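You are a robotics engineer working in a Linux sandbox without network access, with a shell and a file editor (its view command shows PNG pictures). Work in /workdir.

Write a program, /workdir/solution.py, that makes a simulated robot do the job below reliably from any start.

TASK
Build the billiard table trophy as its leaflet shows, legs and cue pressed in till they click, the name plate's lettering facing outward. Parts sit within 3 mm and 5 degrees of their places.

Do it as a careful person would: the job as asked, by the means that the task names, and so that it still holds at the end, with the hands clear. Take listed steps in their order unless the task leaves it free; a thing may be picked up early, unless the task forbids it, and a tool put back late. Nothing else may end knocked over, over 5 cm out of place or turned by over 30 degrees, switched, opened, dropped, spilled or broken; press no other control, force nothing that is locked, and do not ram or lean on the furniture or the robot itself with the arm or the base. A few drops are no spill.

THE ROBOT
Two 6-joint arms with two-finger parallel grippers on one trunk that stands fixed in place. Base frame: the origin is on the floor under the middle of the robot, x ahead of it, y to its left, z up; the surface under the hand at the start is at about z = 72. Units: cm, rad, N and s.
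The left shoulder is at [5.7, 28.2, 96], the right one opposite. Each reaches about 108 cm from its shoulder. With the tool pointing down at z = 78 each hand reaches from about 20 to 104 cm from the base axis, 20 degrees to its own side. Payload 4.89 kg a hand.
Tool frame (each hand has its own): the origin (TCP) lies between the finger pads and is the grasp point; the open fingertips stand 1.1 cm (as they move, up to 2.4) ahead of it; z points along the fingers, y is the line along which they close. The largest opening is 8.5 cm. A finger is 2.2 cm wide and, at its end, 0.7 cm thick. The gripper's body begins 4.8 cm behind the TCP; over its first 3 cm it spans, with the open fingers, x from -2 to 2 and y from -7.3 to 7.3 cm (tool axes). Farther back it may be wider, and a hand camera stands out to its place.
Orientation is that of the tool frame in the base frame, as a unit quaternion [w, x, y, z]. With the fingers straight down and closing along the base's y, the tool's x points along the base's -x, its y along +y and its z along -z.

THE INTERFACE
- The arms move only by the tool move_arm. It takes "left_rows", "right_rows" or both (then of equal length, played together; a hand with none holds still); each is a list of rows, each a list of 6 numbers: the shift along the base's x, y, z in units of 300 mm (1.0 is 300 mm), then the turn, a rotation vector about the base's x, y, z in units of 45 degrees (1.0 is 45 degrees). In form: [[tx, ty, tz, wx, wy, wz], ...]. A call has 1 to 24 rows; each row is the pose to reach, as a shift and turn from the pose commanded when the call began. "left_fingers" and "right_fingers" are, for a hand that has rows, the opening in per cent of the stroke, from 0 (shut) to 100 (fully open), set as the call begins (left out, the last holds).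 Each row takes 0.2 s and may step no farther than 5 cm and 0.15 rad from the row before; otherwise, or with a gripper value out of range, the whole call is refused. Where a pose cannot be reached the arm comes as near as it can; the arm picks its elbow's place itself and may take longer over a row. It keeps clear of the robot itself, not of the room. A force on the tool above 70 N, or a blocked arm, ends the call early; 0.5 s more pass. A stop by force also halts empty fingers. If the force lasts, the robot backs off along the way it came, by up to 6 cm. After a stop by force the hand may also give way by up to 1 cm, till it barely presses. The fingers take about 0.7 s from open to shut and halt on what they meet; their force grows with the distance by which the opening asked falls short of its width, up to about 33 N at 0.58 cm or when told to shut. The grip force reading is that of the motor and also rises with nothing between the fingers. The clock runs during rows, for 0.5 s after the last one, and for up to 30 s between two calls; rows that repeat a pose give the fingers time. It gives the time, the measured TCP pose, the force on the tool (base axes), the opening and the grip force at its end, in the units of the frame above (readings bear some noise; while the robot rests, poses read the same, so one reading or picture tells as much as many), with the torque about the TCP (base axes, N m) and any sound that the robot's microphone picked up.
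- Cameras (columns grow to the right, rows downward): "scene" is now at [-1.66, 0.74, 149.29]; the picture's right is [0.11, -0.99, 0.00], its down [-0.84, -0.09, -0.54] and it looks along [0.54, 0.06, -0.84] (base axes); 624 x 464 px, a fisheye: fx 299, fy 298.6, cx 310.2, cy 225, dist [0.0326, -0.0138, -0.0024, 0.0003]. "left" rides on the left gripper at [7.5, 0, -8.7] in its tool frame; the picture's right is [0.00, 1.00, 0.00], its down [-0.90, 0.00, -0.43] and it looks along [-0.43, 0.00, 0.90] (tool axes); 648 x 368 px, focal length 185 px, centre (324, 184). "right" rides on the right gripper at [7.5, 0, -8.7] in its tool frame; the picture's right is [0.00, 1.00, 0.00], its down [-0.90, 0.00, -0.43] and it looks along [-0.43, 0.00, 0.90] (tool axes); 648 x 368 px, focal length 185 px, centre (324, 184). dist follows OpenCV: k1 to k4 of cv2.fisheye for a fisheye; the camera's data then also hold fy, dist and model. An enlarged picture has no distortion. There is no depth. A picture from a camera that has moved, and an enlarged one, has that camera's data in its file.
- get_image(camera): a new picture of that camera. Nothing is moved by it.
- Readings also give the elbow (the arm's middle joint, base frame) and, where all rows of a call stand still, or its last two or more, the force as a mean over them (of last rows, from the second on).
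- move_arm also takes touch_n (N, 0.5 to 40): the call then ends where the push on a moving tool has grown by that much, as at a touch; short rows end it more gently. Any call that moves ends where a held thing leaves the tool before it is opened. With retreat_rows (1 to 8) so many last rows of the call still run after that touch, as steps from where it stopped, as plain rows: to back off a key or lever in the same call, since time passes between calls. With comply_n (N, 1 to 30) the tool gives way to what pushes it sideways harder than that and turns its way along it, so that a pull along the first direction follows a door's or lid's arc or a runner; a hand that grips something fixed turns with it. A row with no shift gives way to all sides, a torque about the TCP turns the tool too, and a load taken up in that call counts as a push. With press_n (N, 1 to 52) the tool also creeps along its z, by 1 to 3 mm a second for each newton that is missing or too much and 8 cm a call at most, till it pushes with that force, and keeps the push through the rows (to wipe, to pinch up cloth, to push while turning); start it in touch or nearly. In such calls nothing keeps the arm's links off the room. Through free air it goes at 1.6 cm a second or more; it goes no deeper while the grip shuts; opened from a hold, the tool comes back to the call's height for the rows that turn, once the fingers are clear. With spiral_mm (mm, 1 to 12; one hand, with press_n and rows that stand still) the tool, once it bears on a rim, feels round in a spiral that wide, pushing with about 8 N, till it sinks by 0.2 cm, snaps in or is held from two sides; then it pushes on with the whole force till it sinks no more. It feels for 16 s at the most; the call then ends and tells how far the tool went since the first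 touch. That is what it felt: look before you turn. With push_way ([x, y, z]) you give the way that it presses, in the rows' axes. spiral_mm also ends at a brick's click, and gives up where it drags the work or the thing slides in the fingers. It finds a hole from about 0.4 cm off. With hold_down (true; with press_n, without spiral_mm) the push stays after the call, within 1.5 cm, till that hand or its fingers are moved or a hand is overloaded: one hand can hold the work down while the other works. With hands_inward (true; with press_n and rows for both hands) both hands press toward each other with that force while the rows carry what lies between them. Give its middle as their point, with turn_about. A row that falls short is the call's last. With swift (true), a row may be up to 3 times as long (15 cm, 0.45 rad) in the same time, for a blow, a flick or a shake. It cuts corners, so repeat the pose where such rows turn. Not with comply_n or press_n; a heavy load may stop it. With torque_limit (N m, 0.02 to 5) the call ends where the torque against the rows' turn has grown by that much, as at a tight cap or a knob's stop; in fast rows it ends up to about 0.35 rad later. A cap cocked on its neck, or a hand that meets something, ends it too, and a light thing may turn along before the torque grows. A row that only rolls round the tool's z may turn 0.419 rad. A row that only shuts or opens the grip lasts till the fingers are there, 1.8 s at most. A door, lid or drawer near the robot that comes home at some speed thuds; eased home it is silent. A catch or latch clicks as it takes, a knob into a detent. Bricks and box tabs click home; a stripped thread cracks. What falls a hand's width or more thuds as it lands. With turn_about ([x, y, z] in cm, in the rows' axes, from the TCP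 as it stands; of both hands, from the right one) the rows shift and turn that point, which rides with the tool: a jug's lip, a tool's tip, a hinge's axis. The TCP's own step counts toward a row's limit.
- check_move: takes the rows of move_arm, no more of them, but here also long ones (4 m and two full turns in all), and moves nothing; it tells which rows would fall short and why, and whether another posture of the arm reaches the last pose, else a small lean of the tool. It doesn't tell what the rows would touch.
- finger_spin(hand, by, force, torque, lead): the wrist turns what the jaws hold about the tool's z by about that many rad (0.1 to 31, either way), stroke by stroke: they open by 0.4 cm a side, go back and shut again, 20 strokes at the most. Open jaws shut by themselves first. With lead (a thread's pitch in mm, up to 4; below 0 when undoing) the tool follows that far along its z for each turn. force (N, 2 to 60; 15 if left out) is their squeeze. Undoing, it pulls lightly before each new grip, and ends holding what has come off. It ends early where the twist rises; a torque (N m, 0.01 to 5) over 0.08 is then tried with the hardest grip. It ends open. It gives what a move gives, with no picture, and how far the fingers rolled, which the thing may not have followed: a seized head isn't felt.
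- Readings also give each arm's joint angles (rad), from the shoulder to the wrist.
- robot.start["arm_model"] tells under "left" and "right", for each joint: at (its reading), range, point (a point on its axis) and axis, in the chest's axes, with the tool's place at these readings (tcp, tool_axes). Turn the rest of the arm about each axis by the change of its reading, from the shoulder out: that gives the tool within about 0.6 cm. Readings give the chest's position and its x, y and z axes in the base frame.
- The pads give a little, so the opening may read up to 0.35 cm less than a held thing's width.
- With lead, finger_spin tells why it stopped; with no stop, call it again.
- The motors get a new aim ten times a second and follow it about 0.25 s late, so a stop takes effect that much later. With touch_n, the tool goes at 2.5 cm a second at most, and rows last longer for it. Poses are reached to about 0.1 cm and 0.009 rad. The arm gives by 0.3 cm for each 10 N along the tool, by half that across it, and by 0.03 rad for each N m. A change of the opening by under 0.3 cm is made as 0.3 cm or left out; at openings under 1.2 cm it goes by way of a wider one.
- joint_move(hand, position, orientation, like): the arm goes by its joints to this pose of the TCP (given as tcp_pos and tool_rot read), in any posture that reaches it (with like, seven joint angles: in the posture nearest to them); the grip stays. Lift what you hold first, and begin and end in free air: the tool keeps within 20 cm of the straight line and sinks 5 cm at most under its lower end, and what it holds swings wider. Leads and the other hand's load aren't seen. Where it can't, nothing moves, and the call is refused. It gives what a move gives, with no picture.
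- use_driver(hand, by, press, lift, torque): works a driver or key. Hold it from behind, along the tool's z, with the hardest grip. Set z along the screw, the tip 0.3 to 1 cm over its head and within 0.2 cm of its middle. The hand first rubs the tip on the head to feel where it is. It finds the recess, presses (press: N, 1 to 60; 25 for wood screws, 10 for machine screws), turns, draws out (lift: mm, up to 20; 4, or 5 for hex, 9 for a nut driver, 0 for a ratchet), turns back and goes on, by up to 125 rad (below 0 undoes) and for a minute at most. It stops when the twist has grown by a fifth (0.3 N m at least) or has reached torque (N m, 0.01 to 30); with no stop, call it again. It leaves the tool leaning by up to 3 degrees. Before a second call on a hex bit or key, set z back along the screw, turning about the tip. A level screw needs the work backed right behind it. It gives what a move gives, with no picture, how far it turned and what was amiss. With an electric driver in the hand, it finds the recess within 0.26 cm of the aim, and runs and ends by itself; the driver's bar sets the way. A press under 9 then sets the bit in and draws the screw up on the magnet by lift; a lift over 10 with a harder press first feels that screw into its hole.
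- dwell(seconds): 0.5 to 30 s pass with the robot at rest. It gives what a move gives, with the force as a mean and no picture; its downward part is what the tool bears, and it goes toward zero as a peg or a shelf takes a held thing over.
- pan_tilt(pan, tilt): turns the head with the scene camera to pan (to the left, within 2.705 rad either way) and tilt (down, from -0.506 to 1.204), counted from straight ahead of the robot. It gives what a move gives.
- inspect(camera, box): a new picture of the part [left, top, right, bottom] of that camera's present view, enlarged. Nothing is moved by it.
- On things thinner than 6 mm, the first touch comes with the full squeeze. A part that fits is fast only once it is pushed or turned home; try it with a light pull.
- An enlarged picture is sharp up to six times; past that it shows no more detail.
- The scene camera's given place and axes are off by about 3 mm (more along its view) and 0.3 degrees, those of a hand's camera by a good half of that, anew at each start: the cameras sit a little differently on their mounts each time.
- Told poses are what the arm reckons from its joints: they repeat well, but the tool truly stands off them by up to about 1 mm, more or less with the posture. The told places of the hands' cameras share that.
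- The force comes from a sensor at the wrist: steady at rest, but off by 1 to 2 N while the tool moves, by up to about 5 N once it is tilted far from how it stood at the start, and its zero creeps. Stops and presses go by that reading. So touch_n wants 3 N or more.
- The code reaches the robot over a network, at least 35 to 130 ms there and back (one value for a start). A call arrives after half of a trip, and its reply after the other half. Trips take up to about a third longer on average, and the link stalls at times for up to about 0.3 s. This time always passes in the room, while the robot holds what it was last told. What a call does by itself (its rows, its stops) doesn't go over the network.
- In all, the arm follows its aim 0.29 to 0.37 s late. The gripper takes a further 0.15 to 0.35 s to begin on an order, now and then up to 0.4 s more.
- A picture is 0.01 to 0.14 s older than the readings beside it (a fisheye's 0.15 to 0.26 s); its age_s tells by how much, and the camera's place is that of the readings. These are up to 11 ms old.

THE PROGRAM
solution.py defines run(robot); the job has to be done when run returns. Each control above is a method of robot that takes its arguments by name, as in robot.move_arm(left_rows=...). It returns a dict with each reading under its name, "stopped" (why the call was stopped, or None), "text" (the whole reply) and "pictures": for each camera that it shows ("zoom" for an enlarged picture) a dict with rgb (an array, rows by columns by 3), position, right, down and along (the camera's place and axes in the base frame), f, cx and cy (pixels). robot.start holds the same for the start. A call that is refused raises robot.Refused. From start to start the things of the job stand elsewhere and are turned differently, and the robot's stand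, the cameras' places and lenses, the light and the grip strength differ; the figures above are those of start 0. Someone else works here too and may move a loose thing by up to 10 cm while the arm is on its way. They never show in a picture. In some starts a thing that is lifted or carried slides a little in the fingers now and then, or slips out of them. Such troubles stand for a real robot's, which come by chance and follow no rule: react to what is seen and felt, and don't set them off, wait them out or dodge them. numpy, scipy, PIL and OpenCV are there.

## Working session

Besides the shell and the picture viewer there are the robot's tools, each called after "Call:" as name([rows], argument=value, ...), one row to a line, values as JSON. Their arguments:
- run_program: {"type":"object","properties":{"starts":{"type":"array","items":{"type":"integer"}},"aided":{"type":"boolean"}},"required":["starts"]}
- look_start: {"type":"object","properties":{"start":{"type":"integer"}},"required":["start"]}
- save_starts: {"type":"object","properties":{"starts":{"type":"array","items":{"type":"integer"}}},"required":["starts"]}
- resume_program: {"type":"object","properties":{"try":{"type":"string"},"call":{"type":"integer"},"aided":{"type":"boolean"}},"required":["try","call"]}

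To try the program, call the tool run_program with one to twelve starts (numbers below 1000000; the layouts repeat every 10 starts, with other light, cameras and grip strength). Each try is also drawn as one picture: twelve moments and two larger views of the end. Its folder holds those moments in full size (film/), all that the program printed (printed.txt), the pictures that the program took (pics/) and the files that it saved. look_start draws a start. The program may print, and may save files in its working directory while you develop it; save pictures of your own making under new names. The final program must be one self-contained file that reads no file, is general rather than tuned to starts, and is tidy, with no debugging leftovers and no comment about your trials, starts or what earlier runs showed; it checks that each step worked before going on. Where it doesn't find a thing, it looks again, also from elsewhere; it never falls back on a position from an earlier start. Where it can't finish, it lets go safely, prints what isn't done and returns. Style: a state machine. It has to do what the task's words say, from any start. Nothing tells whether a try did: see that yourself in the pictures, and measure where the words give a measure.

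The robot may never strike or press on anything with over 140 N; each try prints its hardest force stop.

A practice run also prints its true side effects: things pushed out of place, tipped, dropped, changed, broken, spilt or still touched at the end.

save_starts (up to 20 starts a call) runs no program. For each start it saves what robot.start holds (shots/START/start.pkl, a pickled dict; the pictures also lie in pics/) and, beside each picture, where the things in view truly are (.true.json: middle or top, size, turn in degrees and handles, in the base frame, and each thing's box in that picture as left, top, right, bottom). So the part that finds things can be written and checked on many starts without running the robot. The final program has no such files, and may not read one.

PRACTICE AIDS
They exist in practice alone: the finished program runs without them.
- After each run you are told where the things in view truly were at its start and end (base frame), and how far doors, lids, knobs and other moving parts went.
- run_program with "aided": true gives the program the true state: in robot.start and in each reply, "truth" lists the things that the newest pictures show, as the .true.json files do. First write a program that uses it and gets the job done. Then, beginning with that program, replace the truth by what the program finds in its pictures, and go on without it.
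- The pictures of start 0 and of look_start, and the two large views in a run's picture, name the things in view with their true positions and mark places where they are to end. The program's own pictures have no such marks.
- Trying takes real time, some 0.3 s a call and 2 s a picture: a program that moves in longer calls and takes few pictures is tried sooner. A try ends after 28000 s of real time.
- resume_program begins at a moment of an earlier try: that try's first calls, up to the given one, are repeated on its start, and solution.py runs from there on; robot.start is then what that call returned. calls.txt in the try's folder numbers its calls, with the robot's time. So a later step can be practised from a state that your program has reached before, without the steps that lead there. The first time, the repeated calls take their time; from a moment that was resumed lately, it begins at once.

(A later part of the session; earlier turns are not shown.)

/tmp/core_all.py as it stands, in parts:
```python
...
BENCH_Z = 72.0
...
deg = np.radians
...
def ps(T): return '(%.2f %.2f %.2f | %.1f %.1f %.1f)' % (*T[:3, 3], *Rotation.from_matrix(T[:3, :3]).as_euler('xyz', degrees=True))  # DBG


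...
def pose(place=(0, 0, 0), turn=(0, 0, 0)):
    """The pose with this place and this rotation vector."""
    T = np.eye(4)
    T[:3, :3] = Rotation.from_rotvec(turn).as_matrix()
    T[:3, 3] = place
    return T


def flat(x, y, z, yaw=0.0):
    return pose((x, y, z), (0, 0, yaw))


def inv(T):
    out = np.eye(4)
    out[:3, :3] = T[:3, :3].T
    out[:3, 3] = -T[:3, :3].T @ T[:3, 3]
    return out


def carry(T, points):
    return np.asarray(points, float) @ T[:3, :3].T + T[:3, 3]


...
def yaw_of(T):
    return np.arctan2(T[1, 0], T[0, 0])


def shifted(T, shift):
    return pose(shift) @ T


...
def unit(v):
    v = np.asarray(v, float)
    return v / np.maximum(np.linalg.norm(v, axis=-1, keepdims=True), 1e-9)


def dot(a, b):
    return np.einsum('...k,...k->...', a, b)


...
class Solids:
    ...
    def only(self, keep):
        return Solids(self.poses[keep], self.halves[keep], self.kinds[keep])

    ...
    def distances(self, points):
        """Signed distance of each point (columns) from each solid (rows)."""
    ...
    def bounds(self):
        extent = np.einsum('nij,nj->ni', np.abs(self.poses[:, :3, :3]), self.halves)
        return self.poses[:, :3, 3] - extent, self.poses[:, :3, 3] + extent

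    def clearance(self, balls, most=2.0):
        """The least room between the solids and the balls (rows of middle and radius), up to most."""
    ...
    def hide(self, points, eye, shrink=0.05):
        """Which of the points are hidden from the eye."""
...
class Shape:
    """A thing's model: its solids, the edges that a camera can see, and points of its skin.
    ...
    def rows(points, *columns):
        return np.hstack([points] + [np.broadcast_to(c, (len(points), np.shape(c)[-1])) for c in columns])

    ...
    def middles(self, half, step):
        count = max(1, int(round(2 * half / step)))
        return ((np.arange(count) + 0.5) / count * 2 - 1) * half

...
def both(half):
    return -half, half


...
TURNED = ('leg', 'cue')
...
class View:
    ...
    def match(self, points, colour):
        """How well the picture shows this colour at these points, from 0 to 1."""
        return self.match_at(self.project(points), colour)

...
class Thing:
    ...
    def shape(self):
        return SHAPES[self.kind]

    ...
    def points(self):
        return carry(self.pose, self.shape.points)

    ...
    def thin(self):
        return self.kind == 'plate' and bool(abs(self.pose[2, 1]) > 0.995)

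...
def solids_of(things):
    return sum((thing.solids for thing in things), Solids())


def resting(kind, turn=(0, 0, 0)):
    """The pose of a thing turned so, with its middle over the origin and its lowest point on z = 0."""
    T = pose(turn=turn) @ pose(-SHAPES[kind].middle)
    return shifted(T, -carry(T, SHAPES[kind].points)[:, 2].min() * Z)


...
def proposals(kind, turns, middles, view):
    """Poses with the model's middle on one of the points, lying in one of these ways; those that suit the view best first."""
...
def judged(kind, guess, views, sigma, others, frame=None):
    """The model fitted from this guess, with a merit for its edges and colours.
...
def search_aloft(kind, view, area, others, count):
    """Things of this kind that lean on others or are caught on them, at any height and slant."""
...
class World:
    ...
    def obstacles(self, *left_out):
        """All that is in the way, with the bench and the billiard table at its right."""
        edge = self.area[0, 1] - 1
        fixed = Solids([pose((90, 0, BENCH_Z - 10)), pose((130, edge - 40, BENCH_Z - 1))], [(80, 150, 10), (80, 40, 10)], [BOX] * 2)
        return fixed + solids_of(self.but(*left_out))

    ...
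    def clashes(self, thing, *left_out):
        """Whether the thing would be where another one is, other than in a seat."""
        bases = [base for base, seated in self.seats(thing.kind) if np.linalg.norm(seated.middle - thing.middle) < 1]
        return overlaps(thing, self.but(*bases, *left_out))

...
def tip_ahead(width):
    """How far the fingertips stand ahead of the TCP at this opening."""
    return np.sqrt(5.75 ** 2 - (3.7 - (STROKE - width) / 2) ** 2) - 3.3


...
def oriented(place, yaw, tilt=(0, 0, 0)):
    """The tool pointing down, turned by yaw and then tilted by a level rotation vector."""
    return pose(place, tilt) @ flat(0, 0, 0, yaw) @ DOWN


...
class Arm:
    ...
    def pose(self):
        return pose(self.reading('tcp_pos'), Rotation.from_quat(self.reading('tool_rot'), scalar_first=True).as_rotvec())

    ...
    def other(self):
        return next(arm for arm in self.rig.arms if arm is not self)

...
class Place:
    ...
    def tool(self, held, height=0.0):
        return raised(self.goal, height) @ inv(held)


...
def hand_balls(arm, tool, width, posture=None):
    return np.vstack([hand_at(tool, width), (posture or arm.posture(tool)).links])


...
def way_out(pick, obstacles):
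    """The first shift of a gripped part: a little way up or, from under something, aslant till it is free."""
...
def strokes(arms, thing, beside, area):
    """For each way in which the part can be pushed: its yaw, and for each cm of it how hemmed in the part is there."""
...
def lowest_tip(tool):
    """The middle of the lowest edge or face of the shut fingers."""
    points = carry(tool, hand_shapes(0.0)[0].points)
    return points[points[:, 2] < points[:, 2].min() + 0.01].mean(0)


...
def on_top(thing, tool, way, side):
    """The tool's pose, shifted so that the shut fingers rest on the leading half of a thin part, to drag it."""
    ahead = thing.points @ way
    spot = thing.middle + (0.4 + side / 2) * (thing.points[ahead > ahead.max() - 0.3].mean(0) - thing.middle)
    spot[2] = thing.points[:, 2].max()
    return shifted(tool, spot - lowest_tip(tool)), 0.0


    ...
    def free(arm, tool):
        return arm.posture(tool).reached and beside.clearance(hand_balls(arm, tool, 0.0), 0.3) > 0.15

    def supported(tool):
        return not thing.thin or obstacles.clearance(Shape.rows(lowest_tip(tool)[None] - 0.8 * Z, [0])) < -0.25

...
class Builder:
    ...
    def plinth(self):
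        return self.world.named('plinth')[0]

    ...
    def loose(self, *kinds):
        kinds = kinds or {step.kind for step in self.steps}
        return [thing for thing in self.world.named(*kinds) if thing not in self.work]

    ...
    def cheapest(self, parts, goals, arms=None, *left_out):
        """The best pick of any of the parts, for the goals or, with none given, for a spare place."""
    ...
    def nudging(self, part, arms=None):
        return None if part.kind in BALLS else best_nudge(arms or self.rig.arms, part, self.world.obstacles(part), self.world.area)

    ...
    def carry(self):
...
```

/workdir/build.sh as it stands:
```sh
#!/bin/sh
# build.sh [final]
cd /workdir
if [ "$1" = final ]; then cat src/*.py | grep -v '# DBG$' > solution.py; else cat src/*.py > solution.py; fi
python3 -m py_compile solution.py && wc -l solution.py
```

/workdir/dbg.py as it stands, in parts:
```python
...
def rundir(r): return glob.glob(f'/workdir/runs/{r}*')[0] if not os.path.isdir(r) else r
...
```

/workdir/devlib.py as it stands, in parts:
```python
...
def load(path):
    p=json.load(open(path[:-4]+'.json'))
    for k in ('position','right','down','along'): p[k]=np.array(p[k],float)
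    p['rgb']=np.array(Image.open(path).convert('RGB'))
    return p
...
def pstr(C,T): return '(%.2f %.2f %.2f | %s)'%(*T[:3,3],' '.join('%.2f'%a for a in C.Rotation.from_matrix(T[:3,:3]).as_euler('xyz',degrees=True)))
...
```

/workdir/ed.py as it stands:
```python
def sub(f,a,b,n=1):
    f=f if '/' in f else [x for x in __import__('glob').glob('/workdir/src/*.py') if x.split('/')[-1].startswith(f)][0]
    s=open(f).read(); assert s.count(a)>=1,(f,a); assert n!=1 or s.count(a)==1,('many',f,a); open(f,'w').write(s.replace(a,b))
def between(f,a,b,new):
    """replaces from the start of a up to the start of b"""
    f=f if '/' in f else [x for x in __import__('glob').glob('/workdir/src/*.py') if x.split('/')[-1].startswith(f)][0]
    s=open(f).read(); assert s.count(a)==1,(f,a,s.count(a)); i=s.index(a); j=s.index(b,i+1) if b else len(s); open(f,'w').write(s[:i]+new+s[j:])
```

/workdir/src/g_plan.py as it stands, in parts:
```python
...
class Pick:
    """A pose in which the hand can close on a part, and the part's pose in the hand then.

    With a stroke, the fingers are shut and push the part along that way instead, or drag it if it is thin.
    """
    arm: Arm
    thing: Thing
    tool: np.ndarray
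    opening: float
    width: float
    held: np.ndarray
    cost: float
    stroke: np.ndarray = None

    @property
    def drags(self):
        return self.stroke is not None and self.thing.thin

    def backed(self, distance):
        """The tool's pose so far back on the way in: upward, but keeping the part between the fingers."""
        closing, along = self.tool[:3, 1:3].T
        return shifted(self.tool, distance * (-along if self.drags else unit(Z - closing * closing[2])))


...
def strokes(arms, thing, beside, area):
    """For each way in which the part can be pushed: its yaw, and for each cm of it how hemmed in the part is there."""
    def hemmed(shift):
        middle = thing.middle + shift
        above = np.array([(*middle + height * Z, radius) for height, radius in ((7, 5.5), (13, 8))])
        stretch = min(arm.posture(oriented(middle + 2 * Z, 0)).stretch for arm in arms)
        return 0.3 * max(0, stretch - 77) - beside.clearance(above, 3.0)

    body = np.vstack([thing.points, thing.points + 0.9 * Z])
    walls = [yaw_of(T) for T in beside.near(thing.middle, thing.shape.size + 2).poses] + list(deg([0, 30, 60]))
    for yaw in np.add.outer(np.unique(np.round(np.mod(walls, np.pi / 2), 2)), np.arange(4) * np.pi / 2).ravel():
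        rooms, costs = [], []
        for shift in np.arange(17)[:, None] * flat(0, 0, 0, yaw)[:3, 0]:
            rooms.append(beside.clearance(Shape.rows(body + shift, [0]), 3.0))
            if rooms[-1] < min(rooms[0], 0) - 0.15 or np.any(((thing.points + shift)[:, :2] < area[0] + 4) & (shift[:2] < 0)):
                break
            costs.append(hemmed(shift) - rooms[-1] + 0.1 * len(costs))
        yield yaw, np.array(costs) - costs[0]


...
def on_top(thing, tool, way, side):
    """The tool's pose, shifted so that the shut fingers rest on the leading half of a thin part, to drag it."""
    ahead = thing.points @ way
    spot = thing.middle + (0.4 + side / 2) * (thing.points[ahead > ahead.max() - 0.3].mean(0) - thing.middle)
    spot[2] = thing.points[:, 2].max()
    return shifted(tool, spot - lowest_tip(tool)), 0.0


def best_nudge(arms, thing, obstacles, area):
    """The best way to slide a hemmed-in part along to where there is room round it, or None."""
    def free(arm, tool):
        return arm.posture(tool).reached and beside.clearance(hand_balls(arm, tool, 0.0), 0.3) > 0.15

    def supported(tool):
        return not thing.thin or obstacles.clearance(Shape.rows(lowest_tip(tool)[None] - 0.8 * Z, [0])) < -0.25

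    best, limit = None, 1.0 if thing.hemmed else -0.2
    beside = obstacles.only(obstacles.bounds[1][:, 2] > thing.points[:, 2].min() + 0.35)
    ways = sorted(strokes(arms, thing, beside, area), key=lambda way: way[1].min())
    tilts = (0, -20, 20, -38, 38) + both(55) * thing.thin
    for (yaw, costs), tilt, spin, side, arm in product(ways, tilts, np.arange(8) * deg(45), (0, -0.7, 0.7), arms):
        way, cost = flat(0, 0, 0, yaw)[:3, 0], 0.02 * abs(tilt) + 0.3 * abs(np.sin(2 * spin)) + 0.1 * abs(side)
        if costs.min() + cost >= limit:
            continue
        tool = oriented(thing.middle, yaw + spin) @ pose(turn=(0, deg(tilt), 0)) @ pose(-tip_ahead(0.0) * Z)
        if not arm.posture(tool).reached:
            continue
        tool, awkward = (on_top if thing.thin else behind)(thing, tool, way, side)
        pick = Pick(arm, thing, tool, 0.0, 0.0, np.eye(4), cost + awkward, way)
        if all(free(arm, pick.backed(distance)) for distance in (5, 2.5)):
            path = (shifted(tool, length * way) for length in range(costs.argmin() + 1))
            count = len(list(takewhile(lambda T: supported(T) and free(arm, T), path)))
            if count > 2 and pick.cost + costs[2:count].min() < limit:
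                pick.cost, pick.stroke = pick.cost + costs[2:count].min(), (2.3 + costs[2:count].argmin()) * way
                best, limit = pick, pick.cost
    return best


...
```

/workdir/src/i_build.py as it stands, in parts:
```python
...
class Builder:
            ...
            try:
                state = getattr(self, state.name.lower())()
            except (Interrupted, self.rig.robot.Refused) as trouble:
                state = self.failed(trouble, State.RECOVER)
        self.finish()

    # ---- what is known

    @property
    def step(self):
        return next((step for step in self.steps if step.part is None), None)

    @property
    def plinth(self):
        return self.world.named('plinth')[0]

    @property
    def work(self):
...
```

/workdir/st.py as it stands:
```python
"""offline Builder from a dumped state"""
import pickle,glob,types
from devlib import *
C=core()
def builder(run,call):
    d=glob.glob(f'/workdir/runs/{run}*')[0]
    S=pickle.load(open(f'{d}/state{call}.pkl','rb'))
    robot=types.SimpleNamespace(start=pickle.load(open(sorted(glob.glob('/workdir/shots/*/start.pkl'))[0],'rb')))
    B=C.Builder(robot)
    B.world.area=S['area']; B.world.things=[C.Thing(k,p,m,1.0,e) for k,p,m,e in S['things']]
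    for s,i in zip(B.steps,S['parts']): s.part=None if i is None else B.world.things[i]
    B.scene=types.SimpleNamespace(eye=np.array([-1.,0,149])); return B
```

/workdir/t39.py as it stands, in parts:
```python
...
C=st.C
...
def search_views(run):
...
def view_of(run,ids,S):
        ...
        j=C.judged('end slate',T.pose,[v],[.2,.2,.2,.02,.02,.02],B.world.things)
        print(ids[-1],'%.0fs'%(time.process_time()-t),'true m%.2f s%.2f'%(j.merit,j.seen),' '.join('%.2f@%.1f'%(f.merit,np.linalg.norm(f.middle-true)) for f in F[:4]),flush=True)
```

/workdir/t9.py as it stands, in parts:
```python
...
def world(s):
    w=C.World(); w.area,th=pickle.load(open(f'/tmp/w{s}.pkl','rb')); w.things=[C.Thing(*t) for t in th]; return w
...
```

View /tmp/m.png

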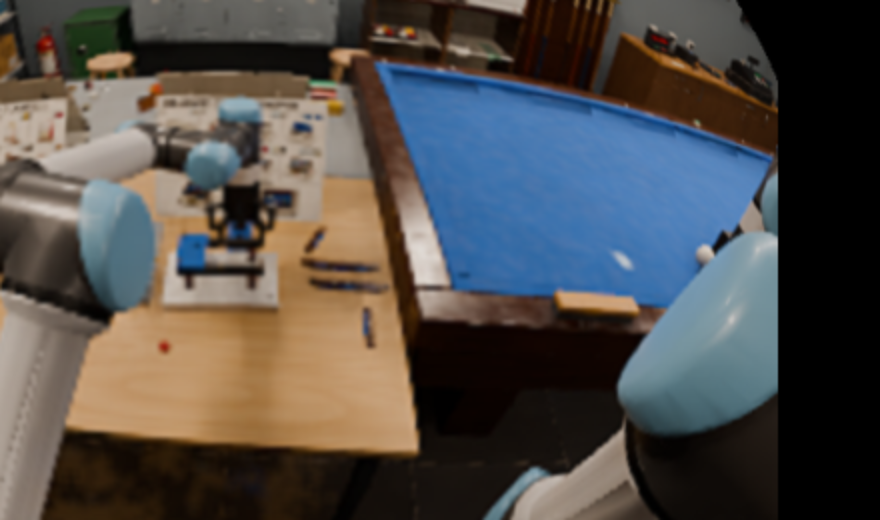

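```bash
cd /workdir; cat > e26.py <<'EOF'
from ed import *
between('d','    guesses = islice(proposals(kind, turns, middles[(room','SUPPORTS = ','''    guesses = islice(proposals(kind, turns, middles[(room > 0) & (room < 0.6 * shape.size + 1)], view), 10 * count)
    found = sorted((Thing(kind, guess) for guess in guesses), key=lambda thing: -novelty(thing, view, others)[1])[:count]
    for slack in (1, 0.4):
        sigma = slack * np.array([0.7, 0.7, 1.0, 0.15, 0.15, 0.1])
        found = sorted((judged(kind, thing.pose, [view], sigma, others) for thing in found), key=lambda thing: -thing.merit)[:8]
    return [thing for thing in found if thing.merit > 0.45 and novelty(thing, view, others)[0] > 0.3
            and thing.points[:, 2].min() > BENCH_Z - 0.8 and known.distances(thing.points).min(initial=9) < 0.8]


def novelty(thing, view, others):
    """How much of the thing's colours the view shows that no known thing of the same colour accounts for.

    It is given as a share of what such a thing usually shows, and as a solid angle, less what does not match.
    """
    skin, alike = thing.shape.skin[::3], solids_of(other for other in others if other.shape.colour == thing.shape.colour)
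    rays = carry(thing.pose, skin[:, :3]) - view.eye
    facing = np.maximum(-dot(skin[:, 3:6] @ thing.pose[:3, :3].T, unit(rays)), 0)
    matches = view.match(view.eye + rays, skin[:, 6].astype(int)) > 0.5
    new = matches & ~alike.hide(view.eye + 3 * rays, view.eye, -0.3)
    return 4 * np.mean(facing * new), (facing / dot(rays, rays)) @ (new - 2.0 * ~matches)


''')
EOF
python3 e26.py; ./build.sh; cat > t41.py <<'EOF'
from t39 import *
run='037_start65'; S=pickle.load(open(rundir('035_start65')+'/state292.pkl','rb'))
B=builder('035_start65',292); B.world.things.remove([t for t in B.loose('end slate')][0])
for ids in search_views(run)[int(sys.argv[1]):int(sys.argv[2])]:
    v,spot=view_of(run,ids,S); area=spot[:2]+[[-13],[13]]
    F=[f for f in C.search_aloft('end slate',v,area,B.world.things,30) if not B.world.clashes(f)]
    print(ids[-1],[(pstr(C,f.pose),round(f.merit,2),round(C.novelty(f,v,B.world.things)[0],2)) for f in F[:1]] or '',end='; ',flush=True)
EOF
sed -i "s/' '.join('%.2f@%.1f'%(f.merit,np.linalg.norm(f.middle-true)) for f in F\[:4\])/'n%.2f'%C.novelty(T,v,B.world.things)[0],' '.join('%.2f@%.1f'%(f.merit,np.linalg.norm(f.middle-true)) for f in F[:2]),end='; '/" t39.py;  (python3 t39.py 0 40 > /tmp/a.txt &  python3 t41.py 0 45 > /tmp/b.txt; wait); cat /tmp/a.txt; echo; cat /tmp/b.txt
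```

```text
2610 solution.py
86 0s true m0.00 s0.00 n0.00 ; 322 5s true m0.76 s1.00 n0.78 0.76@0.1 0.55@0.1; 337 8s true m0.81 s1.00 n1.38 0.81@0.1 0.81@0.1; 351 4s true m0.00 s0.00 n0.00 ; 361 7s true m0.75 s1.00 n1.05 0.75@0.1 0.52@0.1; 377 5s true m0.83 s0.96 n0.60 0.61@0.2 0.45@4.6; 394 9s true m0.91 s0.72 n1.10 0.92@0.0 0.92@0.0; 409 5s true m0.83 s0.65 n0.57 0.65@0.4; 425 7s true m0.73 s0.71 n1.39 0.73@0.1 0.73@0.1; 450 4s true m0.45 s0.19 n0.34 ; 464 4s true m0.38 s0.13 n0.39 ; 478 7s true m0.91 s0.51 n1.33 0.91@0.1 0.91@0.1; 492 9s true m0.81 s0.82 n1.34 0.80@0.1 0.80@0.1; 506 9s true m0.76 s0.83 n1.28 0.77@0.1 0.76@0.1; 520 5s true m0.79 s0.73 n0.43 0.79@0.1 0.51@0.1; 534 10s true m0.84 s0.83 n1.29 0.84@0.1 0.83@0.1; 550 7s true m0.86 s0.96 n1.12 0.86@0.2 0.86@0.2; 561 4s true m0.45 s0.19 n0.34 ; 571 4s true m0.46 s0.19 n0.31 ; 581 4s true m0.46 s0.19 n0.32 ; 591 4s true m0.43 s0.17 n0.37 ; 601 3s true m0.00 s0.00 n0.00 ; 615 4s true m0.00 s0.09 n0.40 ; 625 5s true m0.00 s0.00 n0.00 ; 640 5s true m0.00 s0.06 n0.04 ; 654 9s true m0.84 s0.81 n1.29 0.84@0.1 0.84@0.1; 668 8s true m0.83 s0.83 n1.31 0.83@0.1 0.82@0.1; 684 4s true m0.86 s0.59 n0.31 ; 700 9s true m0.82 s0.83 n1.30 0.81@0.1 0.81@0.1; 717 5s true m0.76 s0.78 n0.67 0.76@0.0 0.76@0.0; 732 8s true m0.88 s0.99 n1.22 0.88@0.1 0.88@0.1; 747 5s true m0.87 s0.73 n0.42 0.64@0.4; 763 10s true m0.77 s0.84 n1.30 0.78@0.1 0.78@0.1; 777 5s true m0.73 s0.78 n0.65 ; 788 0s true m0.00 s0.00 n0.00 ; 798 5s true m0.81 s0.78 n0.85 0.81@0.1 0.48@0.7; 813 8s true m0.88 s0.99 n0.85 0.88@0.1 0.88@0.1; 828 7s true m0.88 s1.00 n0.77 0.88@0.1 0.66@0.1; 843 8s true m0.85 s0.99 n1.05 0.85@0.1 0.85@0.1; 869 6s true m0.03 s0.91 n0.39 0.58@5.4 0.58@5.4; Traceback (most recent call last):
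  File "/workdir/t41.py", line 5, in <module>
    v,spot=view_of(run,ids,S); area=spot[:2]+[[-13],[13]]
           ~~~~~~~^^^^^^^^^^^
  File "/workdir/t39.py", line 17, in view_of
    pics=[load(picfile(run,i)) for i in ids]; p=C.merged(pics,pics[0]['f'])
               ~~~~~~~^^^^^^^
  File "/workdir/dbg.py", line 17, in picfile
    return fs[ids.index(call)-len(ids)]
           ~~^^^^^^^^^^^^^^^^^^^^^^^^^^
IndexError: list index out of range
```

```bash
cd /workdir; sed -i 's/search_views(run)\[int/[s for s in search_views(run) if s[0]>322][int/' t41.py; (python3 t41.py 0 25 > /tmp/a.txt 2>&1 &  python3 t41.py 25 50 > /tmp/b.txt 2>&1; wait); cat /tmp/a.txt; echo; cat /tmp/b.txt
```

```text
Traceback (most recent call last):
  File "/workdir/t41.py", line 5, in <module>
    v,spot=view_of(run,ids,S); area=spot[:2]+[[-13],[13]]
           ~~~~~~~^^^^^^^^^^^
  File "/workdir/t39.py", line 18, in view_of
    st0=pickle.load(open(rundir(run)+'/start.pkl','rb'))
                    ~~~~^^^^^^^^^^^^^^^^^^^^^^^^^^^^^^^
FileNotFoundError: [Errno 2] No such file or directory: '/workdir/runs/037_start65/start.pkl'

Traceback (most recent call last):
  File "/workdir/t41.py", line 5, in <module>
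    v,spot=view_of(run,ids,S); area=spot[:2]+[[-13],[13]]
           ~~~~~~~^^^^^^^^^^^
  File "/workdir/t39.py", line 18, in view_of
    st0=pickle.load(open(rundir(run)+'/start.pkl','rb'))
                    ~~~~^^^^^^^^^^^^^^^^^^^^^^^^^^^^^^^
FileNotFoundError: [Errno 2] No such file or directory: '/workdir/runs/037_start65/start.pkl'
```

```bash
cd /workdir; cp runs/035_start65/start.pkl runs/037_start65/; (python3 t41.py 0 25 > /tmp/a.txt 2>&1 &  python3 t41.py 25 50 > /tmp/b.txt 2>&1; wait); cat /tmp/a.txt; echo; cat /tmp/b.txt
```

```text
336 ; 350 ; 366 ; 383 ; 398 ; 424 ; 434 ; 448 ; 458 ; 468 ; 478 ; 492 ; 502 ; 516 ; 526 ; 537 ; 547 ; 561 ; 575 ; 585 ; 595 ; 610 ; 620 ; 630 ; 644 ; 
658 ; 672 ; 686 ; 702 ; 712 ; 722 ; 732 ; 742 ; 752 ; 762 ; 772 ; 783 ; 808 ; 818 ; 829 ; 843 ; 853 ; 867 ; 877 ; 887 ; 897 ; 908 ; 918 ; 930 ; 942 ; 
```

```bash
cd /workdir; grep "== CHOOSE" runs/035_start66/log.txt | awk '{printf "%s:%s_%s ", $1,$5,$6}'; grep -m1 " camera " runs/035_start66/log.txt | cut -c1-150; echo "035_start66 $(grep -m1 '== CHOOSE left slate' runs/035_start66/log.txt | awk '{print $1}') 3 drop2 left_slate,P-7.5,4.5,12,100,0,0 right_slate,P5,1.4,12,5,15,0 middle_slate,P1,4,12.5,60,0,0" > resume.txt; cat resume.txt
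```

```text
28:rear_left 65:rear_right 102:front_left 142:front_right 168:front_right 172:front_right 213:rear_beam 240:front_beam 266:left_slate 298:right_slate 325:right_slate 356:middle_slate 387:left_rail 413:right_rail 438:rear_rail 465:front_rail 494:white_ball 521:red_ball 551:yellow_ball 581:cue_ 615:name_plate 646:_  19  57.1   camera left (-0.23 -0.02 -0.31 | -0.0 0.1 -0.0) (68.13 -0.23 71.97 | -0.0 0.0 -90.1) [1.   0.99 0.98 0.99]
035_start66 266 3 drop2 left_slate,P-7.5,4.5,12,100,0,0 right_slate,P5,1.4,12,5,15,0 middle_slate,P1,4,12.5,60,0,0
```

Call:
resume_program(try="035_start66", call=266)

```text
start 66: the program ran to its end; ended at 1457 s after 370 calls; force stops 0; side effects: none; picture: runs/038_start66/film.png
truly, at the start (base frame, cm): marble trophy plinth middle [68.2, -0.3, 73.3], turned -90.0 degrees; pinned trophy beam middle [47.8, -18.8, 73.9], turned -26.0 degrees; end slate middle [83.9, 7.8, 72.4], turned -94.0 degrees; short cushion rail middle [80.6, -23.1, 72.7], turned -3.0 degrees; long cushion rail middle [71.6, -25.0, 72.7], turned -91.0 degrees; pinned trophy beam middle [65.1, -26.2, 73.9], turned -93.0 degrees; end slate middle [84.5, -10.2, 72.4], turned 75.0 degrees; short cushion rail middle [91.3, -31.3, 72.7], turned 126.0 degrees; long cushion rail middle [75.6, -25.5, 72.7], turned -90.0 degrees; middle slate middle [85.3, -0.7, 72.4], turned -91.0 degrees; white trophy ball middle [81.7, -8.7, 74.0], turned -37.0 degrees; red trophy ball middle [51.3, 12.6, 73.1], turned 83.0 degrees; yellow trophy ball middle [75.4, 25.8, 74.9], turned -118.0 degrees; brass name plate middle [79.8, 22.5, 74.3], turned -90.0 degrees; turned trophy leg middle [96.1, 25.9, 73.1], turned -16.0 degrees; turned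 trophy leg middle [57.2, 18.8, 73.1], turned 138.0 degrees
truly, at the end (base frame, cm): marble trophy plinth middle [68.2, -0.3, 73.3], turned -90.0 degrees; pinned trophy beam middle [65.2, -0.3, 80.5], turned 90.0 degrees; end slate middle [69.5, 5.7, 80.6], turned 90.0 degrees; short cushion rail middle [80.6, -23.1, 72.7], turned -3.0 degrees; long cushion rail middle [71.6, -25.0, 72.7], turned -91.0 degrees; pinned trophy beam middle [74.0, -0.3, 80.5], turned 90.0 degrees; end slate middle [69.5, -4.7, 75.0], turned 3.0 degrees; short cushion rail middle [91.3, -31.3, 72.7], turned 126.0 degrees; long cushion rail middle [75.6, -25.5, 72.7], turned -90.0 degrees; middle slate middle [85.3, -0.7, 72.4], turned -91.0 degrees; white trophy ball middle [74.0, 18.5, 74.6], turned 21.0 degrees; red trophy ball middle [51.3, 12.6, 73.1], turned 83.0 degrees; yellow trophy ball middle [75.4, 25.8, 74.9], turned -118.0 degrees; brass name plate middle [79.8, 22.5, 74.3], turned -90.0 degrees; turned trophy leg middle [65.2, 6.3, 76.5], turned 180.0 degrees; turned trophy leg middle [74.0, -6.9, 76.5], turned 161.0 degrees
left slate: it moved in the fingers
left slate: slipped out of the fingers
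right slate: the white ball has to be moved first
right slate: it moved in the fingers
right slate: slipped out of the fingers
right slate: no free grip
right slate: no free grip
right slate: no free grip
right slate: no free grip
right slate: no free grip
right slate: no free grip
right slate: no free grip
right slate: no free grip
right slate: no free grip
right slate: no free grip
right slate: no free grip
right slate: no free grip
right slate: no free grip
right slate: no free grip
right slate: no free grip
right slate: no free grip
Not done: right slate, middle slate, left rail, right rail, rear rail, front rail, white ball, red ball, yellow ball, cue, name plate
```

```bash
cd /workdir; cat > lg.sh <<'EOF'
#!/bin/bash
# short log of a run: lg.sh RUN [max lines]
grep -E "FAULT|!!|found|study |way out \[[^0]|way out \[0\.[0-9]|nudged|STOP|HEARD|== (CHOOSE .*[a-z]|REVIEW|SURVEY|PRESS|TURN)|placed|pressed" runs/$1*/log.txt | sed -E 's/^ *([0-9]+) +[0-9.]+ +/\1 /; s/moved \[.*//; s/  +/ /g' | awk '!(/== CHOOSE/ && substr($0,index($0,"=="))==last){print} /== CHOOSE/{last=substr($0,index($0,"=="))}' | cut -c1-130 | head -${2:-60}
EOF
chmod +x lg.sh; ./lg.sh 038
```

```text
267 == CHOOSE left slate
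280 FAULT ['left_slate', 'P-7.5', '4.5', '12', '100', '0', '0'] (72.69 7.08 83.56 | 0.4 0.1 99.6)
281 !! it moved in the fingers
283 !! slipped out of the fingers
293 found end slate (71.81 8.73 78.97 | -58.1 -0.1 74.4) 0.85
297 study end slate (71.84 8.75 79.06 | -58.2 -0.0 74.5) 0.85 
297 == REVIEW 
331 placed (-0.01 -0.00 0.02 | -0.2 0.2 0.1) merit 0.97 [-0. -0. 0.02 -0. -0.02 0. ]
331 == CHOOSE right slate
331 == REVIEW 
336 !! the white ball has to be moved first
364 found white ball (73.93 18.56 74.60 | 0.1 0.4 -90.1) 0.82
364 == REVIEW 
383 FAULT ['right_slate', 'P5', '1.4', '12', '5', '15', '0'] (69.49 -5.12 83.55 | 14.9 0.1 4.7)
384 !! it moved in the fingers
386 !! slipped out of the fingers
397 found end slate (69.44 -4.70 74.59 | -0.4 0.2 2.5) 0.90
402 study end slate (69.51 -4.82 74.53 | 0.1 -0.0 2.6) 0.97 
402 == REVIEW 
407 !! no free grip
417 found end slate (69.53 -4.86 74.58 | 0.2 1.2 2.6) 0.92
421 study end slate (69.54 -4.83 74.56 | -0.0 -1.3 2.6) 0.96 
421 !! no free grip
431 found end slate (69.51 -4.84 74.58 | -0.3 0.9 2.6) 0.94
435 study end slate (69.53 -4.83 74.57 | -0.1 -1.3 2.6) 0.95 
435 !! no free grip
447 found end slate (69.44 -4.69 74.55 | -0.3 -0.1 2.4) 0.93
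453 study end slate (69.50 -4.82 74.57 | -0.0 -1.2 2.6) 0.97 
453 !! no free grip
463 found end slate (69.52 -4.81 74.55 | 0.7 -0.6 2.8) 0.93
467 study end slate (69.53 -4.84 74.57 | -0.1 -1.4 2.6) 0.97 
467 !! no free grip
478 found end slate (69.51 -4.83 74.58 | -0.2 -0.3 2.5) 0.95
482 study end slate (69.53 -4.83 74.57 | -0.1 -1.4 2.7) 0.94 
482 !! no free grip
493 found end slate (69.46 -4.70 74.55 | -0.4 0.1 2.5) 0.91
498 study end slate (69.52 -4.83 74.58 | -0.2 -1.7 2.6) 0.95 
498 !! no free grip
509 found end slate (69.47 -4.70 74.56 | 1.2 1.0 2.2) 0.84
514 study end slate (69.53 -4.82 74.56 | -0.0 -1.3 2.6) 0.96 
514 !! no free grip
525 found end slate (69.48 -4.66 74.56 | 0.8 -0.5 2.6) 0.94
530 study end slate (69.52 -4.83 74.57 | -0.0 -0.0 2.6) 0.94 
530 !! no free grip
542 found end slate (69.43 -4.70 74.56 | -0.3 -0.0 2.5) 0.94
548 study end slate (69.50 -4.81 74.54 | -0.0 -0.0 2.6) 0.87 
548 !! no free grip
558 found end slate (69.50 -4.85 74.56 | 0.2 1.1 2.6) 0.93
562 study end slate (69.52 -4.83 74.57 | -0.1 -1.1 2.6) 0.92 
562 !! no free grip
572 found end slate (69.51 -4.83 74.58 | -0.2 0.8 2.6) 0.95
576 study end slate (69.50 -4.81 74.57 | -0.0 -0.0 2.6) 0.95 
576 !! no free grip
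586 found end slate (69.53 -4.80 74.54 | -0.1 -0.0 2.5) 0.95
590 study end slate (69.53 -4.84 74.57 | -0.1 -1.1 2.6) 0.97 
590 !! no free grip
600 found end slate (69.51 -4.82 74.54 | 0.2 0.4 2.7) 0.94
605 study end slate (69.53 -4.83 74.56 | 0.0 -1.7 2.6) 0.96 
605 !! no free grip
615 found end slate (69.52 -4.81 74.58 | 0.7 -0.7 2.8) 0.93
```

```bash
cd /workdir; grep -n "\.thin\|drags" src/*.py | cut -c1-170; ls runs/038_start66/state4*; cat t37.py | head -20
```

```text
src/e_world.py:47:        self.things = []
src/e_world.py:52:        return [thing for thing in self.things if thing.kind in kinds]
src/e_world.py:55:        return [thing for thing in self.things if thing not in left_out]
src/e_world.py:74:        corners, solids = [self.area[0] + 10, (98, 58)], solids_of(self.things)
src/e_world.py:86:                self.things.remove(thing)
src/e_world.py:92:                thing.merit *= 1 if not fallen or novelty(thing, view, self.things)[0] > 0.2 else 0.5
src/e_world.py:95:        found = weighed(search(kind, view, area, self.things, count, fallen))
src/e_world.py:97:            found += weighed(search_aloft(kind, view, area, self.things, 30))
src/e_world.py:111:            seated = [judged(kind, seat.pose, [view], [0.2, 0.2, 0.05, 0.01, 0.01, 0.01], self.things)
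src/e_world.py:120:                    (self.things if sure else doubtful).append(thing)
src/g_plan.py:33:    def drags(self):
src/g_plan.py:34:        return self.stroke is not None and self.thing.thin
src/g_plan.py:39:        return shifted(self.tool, distance * (-along if self.drags else unit(Z - closing * closing[2])))
src/g_plan.py:209:    beside = obstacles.only(obstacles.bounds[1][:, 2] > pick.thing.points[:, 2].min() + 0.35)
src/g_plan.py:210:    points = np.vstack([pick.thing.points, hand_at(pick.tool, pick.width)[:, :3]])
src/g_plan.py:211:    if pick.thing.kind in IN_HOLDER and not pick.thing.toppled and pick.thing.pose[2, 2] > 0.95 or room(5 * Z) > -0.3:
src/g_plan.py:339:        return not thing.thin or obstacles.clearance(Shape.rows(lowest_tip(tool)[None] - 0.8 * Z, [0])) < -0.25
src/g_plan.py:344:    tilts = (0, -20, 20, -38, 38) + both(55) * thing.thin
src/g_plan.py:352:        tool, awkward = (on_top if thing.thin else behind)(thing, tool, way, side)
src/i_build.py:56:            if state is State.CHOOSE and self.plinth.exact: pickle.dump(dict(area=self.world.area, things=[(t.kind, t.pose, t.merit, t.exact) for t in s
src/i_build.py:103:        self.world.things.remove(thing)
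src/i_build.py:353:            if self.world.things:
src/i_build.py:361:        if not self.world.things:
src/i_build.py:366:        known = list(self.world.things)  # DBG
src/i_build.py:389:                self.world.things.remove(self.plinth)
src/i_build.py:425:            self.spots, self.world.things = [part.middle for part in parts], self.world.but(*parts)
src/i_build.py:427:        self.arm, self.part, self.place = self.pick.arm, self.pick.thing, None
src/i_build.py:440:        seated = judged(step.kind, self.goal, [view], [0.3, 0.3, 0.5, 0.05, 0.05, 0.03], self.world.things)
src/i_build.py:443:            self.world.things.append(seated)
src/i_build.py:462:            self.world.things.remove(part)
src/i_build.py:498:        if pick.drags:
src/i_build.py:505:        clear = raised(arm.pose, 0.6) if pick.drags else shifted(arm.pose, -0.4 * gone / max(np.linalg.norm(gone), 0.4))
src/i_build.py:507:        self.world.things.remove(part)
src/i_build.py:680:        self.world.things.remove(part)
runs/038_start66/state402.pkl
runs/038_start66/state407.pkl
runs/038_start66/state417.pkl
runs/038_start66/state421.pkl
runs/038_start66/state431.pkl
runs/038_start66/state435.pkl
runs/038_start66/state447.pkl
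runs/038_start66/state453.pkl
runs/038_start66/state463.pkl
runs/038_start66/state467.pkl
runs/038_start66/state478.pkl
runs/038_start66/state482.pkl
runs/038_start66/state493.pkl
runs/038_start66/state498.pkl
"""plans for a plate lying on the plinth"""
from st import *
import time,sys
C.note=lambda *a:None
B=builder('029_start47',646)
p=B.world.named('plate')[0]
for x,y,yaw in [(0,-4.7,0),(0,-6,0),(3,-4.7,0),(5,-6,0),(-5,-6,0),(0,-3.5,0),(0,-5,90),(2,-2,90),(0,-2,0),(0,-6,30),(-3,-5.3,20),(6,-6.5,10),(10,2,90),(-10,0,80),(-3,-7,45)]:
    p.pose=B.plinth.pose@C.flat(x,y,2.6,C.deg(yaw))@C.resting('plate',C.ROLLS[2]); p.exact=True
    room=B.world.obstacles(p).only(B.world.obstacles(p).bounds[1][:,2]>75.2).clearance(C.Shape.rows(p.points+.5*C.Z,[0]))
    t=time.time(); k=B.cheapest([p],None); t1=time.time()-t
    out='(%s %s %s) room %.1f: '%(x,y,yaw,room)
    if k: 
        c=C.carry(C.inv(p.pose),C.carry(k.tool,[(a,0,C.tip_ahead(k.width)) for a in (-1.1,1.1)])); c=c[np.argmax(c[:,1])]
        out+='grip %s w%.1f tilt %.0f cost %.1f corner %s (%.1fs)'%(k.arm.name,k.width,np.degrees(np.arccos(-k.tool[2,2])),k.cost,c.round(2),t1)
    else:
        t=time.time(); k=B.nudging(p)
        out+='nudge '+('%s tilt %.0f cost %.1f stroke %s at %s'%(k.arm.name,np.degrees(np.arccos(-k.tool[2,2])),k.cost,(k.stroke@B.plinth.pose[:3,:3]).round(1),C.carry(C.inv(B.plinth.pose),C.lowest_tip(k.tool)).round(1)) if k else 'none')+' (%.1f+%.1fs)'%(t1,time.time()-t)
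    print(out,flush=True)
```

```bash
cd /workdir; cat > e27.py <<'EOF'
from ed import *
between('d',"    @property\n    def thin(self):","    @property\n    def toppled","")
sub('g',"    With a stroke, the fingers are shut and push the part along that way instead, or drag it if it is thin.","    With a stroke, the fingers are shut instead, and push the part along that way or drag it by its top.")
sub('g',"""    stroke: np.ndarray = None

    @property
    def drags(self):
        return self.stroke is not None and self.thing.thin
""","""    stroke: np.ndarray = None
    drags: bool = False
""")
sub('g',"rest on the leading half of a thin part","rest on the leading half of a flat part")
sub('g',"""        return not thing.thin or obstacles.clearance(Shape.rows(lowest_tip(tool)[None] - 0.8 * Z, [0])) < -0.25
""","""        return obstacles.clearance(Shape.rows(lowest_tip(tool)[None] - (thickness + 0.5) * Z, [0])) < -0.25
""")
sub('g',"""    tilts = (0, -20, 20, -38, 38) + both(55) * thing.thin
    for (yaw, costs), tilt, spin, side, arm in product(ways, tilts, np.arange(8) * deg(45), (0, -0.7, 0.7), arms):
""","""    thickness = np.ptp(thing.points[:, 2])
    manners = [(False, tilt) for tilt in (0, -20, 20, -38, 38) if thickness > 0.7]
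    manners += [(True, tilt) for tilt in (0, -20, 20, -38, 38, -55, 55) if thickness < 1.3 and thing.kind not in TURNED]
    for (yaw, costs), (drags, tilt), spin, side, arm in product(ways, manners, np.arange(8) * deg(45), (0, -0.7, 0.7), arms):
""")
sub('g',"0.02 * abs(tilt) + 0.3 * abs(np.sin(2 * spin)) + 0.1 * abs(side)","0.02 * abs(tilt) + 0.3 * abs(np.sin(2 * spin)) + 0.1 * abs(side)\n        cost += 0.8 * drags * thickness")
sub('g',"(on_top if thing.thin else behind)","(on_top if drags else behind)")
sub('g',"cost + awkward, way)","cost + awkward, way, drags)")
sub('g',"lambda T: supported(T) and free(arm, T)","lambda T: (not drags or supported(T)) and free(arm, T)")
EOF
python3 e27.py; ./build.sh; cat > t42.py <<'EOF'
"""plans for parts lying on the plinth under the beams"""
from st import *
import time,sys
C.note=lambda *a:None
B=builder('038_start66',402)
p=[t for t in B.loose('end slate')][0]
for x,y,yaw in [(None,0,0),(0,1.4,90),(-3,1.4,92),(7,1.4,88),(0,1.4,0),(1,-2,0),(0,4,10),(0,0,45),(9,1.4,90),(11,1.4,90),(0,-4.5,20)]:
    if x is not None: p.pose=B.plinth.pose@C.flat(x,y,2.6,C.deg(yaw))@C.resting('end slate')
    p.exact=True; p.hemmed=False
    t=time.time(); k=B.cheapest([p],[B.goal]) or B.cheapest([p],None); t1=time.time()-t
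    out='(%s %s %s): '%(x,y,yaw)
    if k: out+='grip %s w%.1f tilt %.0f cost %.1f way %s(%.1fs)'%(k.arm.name,k.width,np.degrees(np.arccos(-k.tool[2,2])),k.cost,(C.way_out(k,B.world.obstacles(p))@B.plinth.pose[:3,:3]).round(1),t1)
    else:
        t=time.time(); k=B.nudging(p)
        out+='nudge '+('%s drag %d tilt %.0f cost %.1f stroke %s at %s'%(k.arm.name,k.drags,np.degrees(np.arccos(-k.tool[2,2])),k.cost,(k.stroke@B.plinth.pose[:3,:3]).round(1),C.carry(C.inv(B.plinth.pose),C.lowest_tip(k.tool)).round(1)) if k else 'none')+' (%.1f+%.1fs)'%(t1,time.time()-t)
    print(out,flush=True)
EOF
python3 t42.py
```

```text
2606 solution.py
(None 0 0): nudge none (2.2+3.1s)
(0 1.4 90): nudge none (2.0+8.8s)
(-3 1.4 92): nudge none (1.9+4.8s)
(7 1.4 88): nudge none (2.2+2.9s)
(0 1.4 0): nudge none (1.7+5.0s)
(1 -2 0): nudge left drag 0 tilt nan cost -1.0 stroke [-1.1  2.  -0. ] at [ 4.3 -9.1  2.9] (1.9+7.0s)
(0 4 10): nudge left drag 0 tilt 0 cost -0.5 stroke [ 0.  -2.3  0. ] at [ 0.7 11.2  2.9] (1.6+4.8s)
(0 0 45): nudge none (1.7+3.7s)
(9 1.4 90): grip right w6.0 tilt 36 cost 3.2 way [-0.   0.   2.7](0.2s)
(11 1.4 90): grip right w6.0 tilt 0 cost 1.1 way [-0.   0.   2.7](0.1s)
(0 -4.5 20): grip right w6.0 tilt 36 cost 6.5 way [ 1.7 -4.   2.5](0.8s)/workdir/t42.py:15: RuntimeWarning: invalid value encountered in arccos
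  out+='nudge '+('%s drag %d tilt %.0f cost %.1f stroke %s at %s'%(k.arm.name,k.drags,np.degrees(np.arccos(-k.tool[2,2])),k.cost,(k.stroke@B.plinth.pose[:3,:3]).round(1),C.carry(C.inv(B.plinth.pose),C.lowest_tip(k.tool)).round(1)) if k else 'none')+' (%.1f+%.1fs)'%(t1,time.time()-t)
```

```bash
cd /workdir; cat > t43.py <<'EOF'
from st import *
C.note=lambda *a:None
B=builder('038_start66',402); p=[t for t in B.loose('end slate')][0]; P=B.plinth.pose
print(C.ps(C.inv(P)@p.pose))
ob=B.world.obstacles(p); beside=ob.only(ob.bounds[1][:,2]>p.points[:,2].min()+.35)
for yaw,costs in C.strokes(B.rig.arms,p,beside,B.world.area):
    if len(costs)>2: print(round(np.degrees(yaw-C.yaw_of(P)))%360,costs.round(1))
way=P[:3,0]; yaw=C.yaw_of(P)
for side in (0,-.7,.7):
  for tilt in (0,20,-20,38,-38):
    out=[]
    for spin in (0,90,180,270):
        tool=C.oriented(p.middle,yaw+C.deg(spin))@C.pose(turn=(0,C.deg(tilt),0))@C.pose(-C.tip_ahead(0.)*C.Z)
        tool,_=C.on_top(p,tool,way,side)
        out.append(max(min(beside.clearance(C.hand_balls(a,C.shifted(tool,l*way),0.),.5) for l in range(5)) for a in B.rig.arms))
    print(side,tilt,np.round(out,2))
EOF
python3 t43.py
```

```text
(4.59 1.42 2.59 | 0.0 0.2 92.7)
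180 [0.  0.2 0.3 0.4 0.5 1.4 2.8 3.6 3.8 3.8 3.9 4.  4.1 4.3 4.3 3.8 3. ]
0 [ 0.   0.1  0.1  0.2  0.4  0.5  0.3  0.  -0.8 -2.1 -3.6 -5.  -5.9 -6.1 -6.  -5.9 -5.8]
180 [0.  0.2 0.3 0.4 0.5 1.4 2.8 3.6 3.8 3.8 3.9 4.  4.1 4.3 4.3 3.8 3. ]
0 [ 0.   0.1  0.1  0.2  0.4  0.5  0.3  0.  -0.8 -2.1 -3.6 -5.  -5.9 -6.1 -6.  -5.9 -5.8]
0 0 [-0.29  0.5  -0.29  0.5 ]
0 20 [-0.31  0.38 -0.28  0.43]
0 -20 [-0.28  0.43 -0.31  0.38]
0 38 [-0.27 -0.93 -0.87 -0.91]
0 -38 [-0.87 -0.91 -0.27 -0.93]
-0.7 0 [-0.25  0.5  -0.25  0.5 ]
-0.7 20 [-0.29  0.37 -0.22  0.46]
-0.7 -20 [-0.22  0.46 -0.29  0.37]
-0.7 38 [-0.82 -0.96 -0.87 -0.89]
-0.7 -38 [-0.87 -0.89 -0.82 -0.96]
0.7 0 [-0.28  0.5  -0.28  0.5 ]
0.7 20 [-0.25  0.42 -0.21  0.42]
0.7 -20 [-0.21  0.42 -0.25  0.42]
0.7 38 [ 0.15 -0.91 -0.87 -0.94]
0.7 -38 [-0.87 -0.94  0.15 -0.91]
```

```bash
cd /workdir; cat > e28.py <<'EOF'
from ed import *
sub('g',"        yield yaw, np.array(costs) - costs[0]\n","""        toll = 0.3 * np.arange(len(costs))          # a stroke that falls short can be followed by another
        yield yaw, np.minimum.accumulate((costs + toll)[::-1])[::-1] - toll - costs[0]
""")
EOF
python3 e28.py; ./build.sh; python3 t42.py 2>/dev/null; python3 t37.py 2>/dev/null | grep -v grip
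```

```text
2607 solution.py
(None 0 0): nudge left drag 1 tilt 0 cost -3.3 stroke [6.3 0.  0. ] at [4.8 1.4 3.5] (2.1+2.9s)
(0 1.4 90): nudge left drag 1 tilt 0 cost -1.6 stroke [7.3 0.  0. ] at [3.9 1.3 3.5] (1.9+6.7s)
(-3 1.4 92): nudge none (2.0+5.0s)
(7 1.4 88): nudge left drag 1 tilt 0 cost -3.6 stroke [4.3 0.  0. ] at [7.3 1.4 3.5] (2.2+3.1s)
(0 1.4 0): nudge none (1.8+5.2s)
(1 -2 0): nudge left drag 1 tilt 20 cost -3.5 stroke [ 0.  -2.3  0. ] at [ 0.9 -5.9  3.5] (1.9+7.2s)
(0 4 10): nudge left drag 0 tilt 0 cost -1.4 stroke [ 0.  -2.3  0. ] at [ 0.7 11.2  2.9] (1.8+5.2s)
(0 0 45): nudge left drag 0 tilt 20 cost -1.8 stroke [-0.   2.3 -0. ] at [ 0.7 -7.9  2.9] (1.8+2.9s)
(9 1.4 90): grip right w6.0 tilt 36 cost 3.2 way [-0.   0.   2.7](0.3s)
(11 1.4 90): grip right w6.0 tilt 0 cost 1.1 way [-0.   0.   2.7](0.1s)
(0 -4.5 20): grip right w6.0 tilt 36 cost 6.5 way [ 1.7 -4.   2.5](0.9s)
(5 -6 0) room 0.2: nudge left tilt 55 cost -4.9 stroke [-1.2 -2.  -0. ] at [ 4.8 -6.1  2.9] (0.2+2.2s)
(0 -3.5 0) room 1.7: nudge left tilt 38 cost -5.8 stroke [ 0.  -3.3 -0. ] at [-0.1 -4.8  2.9] (0.3+1.5s)
(2 -2 90) room 1.8: nudge left tilt 55 cost -5.0 stroke [-0.  -4.3 -0. ] at [ 2.  -3.6  2.9] (0.2+1.5s)
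(0 -2 0) room 1.7: nudge left tilt 55 cost -5.0 stroke [-0.  -4.3 -0. ] at [-0.2 -3.3  2.9] (0.3+1.8s)
(0 -6 30) room 2.0: nudge left tilt 20 cost -3.2 stroke [-1.2 -2.  -0. ] at [-0.1 -6.2  2.9] (0.2+2.3s)
(-3 -5.3 20) room 0.6: nudge left tilt 38 cost -5.7 stroke [ 0.  -2.3 -0. ] at [-3.1 -5.5  2.9] (0.2+2.4s)
(6 -6.5 10) room -0.2: nudge left tilt 20 cost -3.8 stroke [-2.  -1.1 -0. ] at [ 5.8 -6.6  2.9] (0.2+1.7s)
(-10 0 80) room 1.1: nudge left tilt 38 cost -5.0 stroke [-0.1 -7.3 -0. ] at [-10.   -0.2   2.9] (0.3+4.1s)
(-3 -7 45) room 2.0: nudge left tilt 20 cost -0.6 stroke [ 2.8 -1.7  0. ] at [-0.2 -6.2  2.9] (0.2+2.6s)
```

```bash
cd /workdir; sed -i 's/toll = 0.3 \* np.arange(len(costs))          #/toll = 0.55 * np.arange(len(costs))         #/' src/g_plan.py; ./build.sh; python3 t42.py 2>/dev/null | head -8;  echo "038_start66 402 2 drop2 middle_slate,P1,4,12.5,60,0,0" > resume.txt; cp runs/035_start66/start.pkl runs/038_start66/
```

```text
2607 solution.py
(None 0 0): nudge left drag 1 tilt 0 cost -1.8 stroke [6.3 0.  0. ] at [4.8 1.4 3.5] (2.3+3.0s)
(0 1.4 90): nudge none (2.0+9.6s)
(-3 1.4 92): nudge none (2.1+5.2s)
(7 1.4 88): nudge left drag 1 tilt 0 cost -2.1 stroke [4.3 0.  0. ] at [7.3 1.4 3.5] (2.4+3.2s)
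(0 1.4 0): nudge none (1.8+5.6s)
(1 -2 0): nudge left drag 1 tilt 20 cost -1.5 stroke [ 0.  -2.3  0. ] at [ 0.9 -5.9  3.5] (2.0+7.2s)
(0 4 10): nudge left drag 0 tilt 0 cost -0.5 stroke [ 0.  -2.3  0. ] at [ 0.7 11.2  2.9] (1.7+5.1s)
(0 0 45): nudge none (1.8+3.9s)
```

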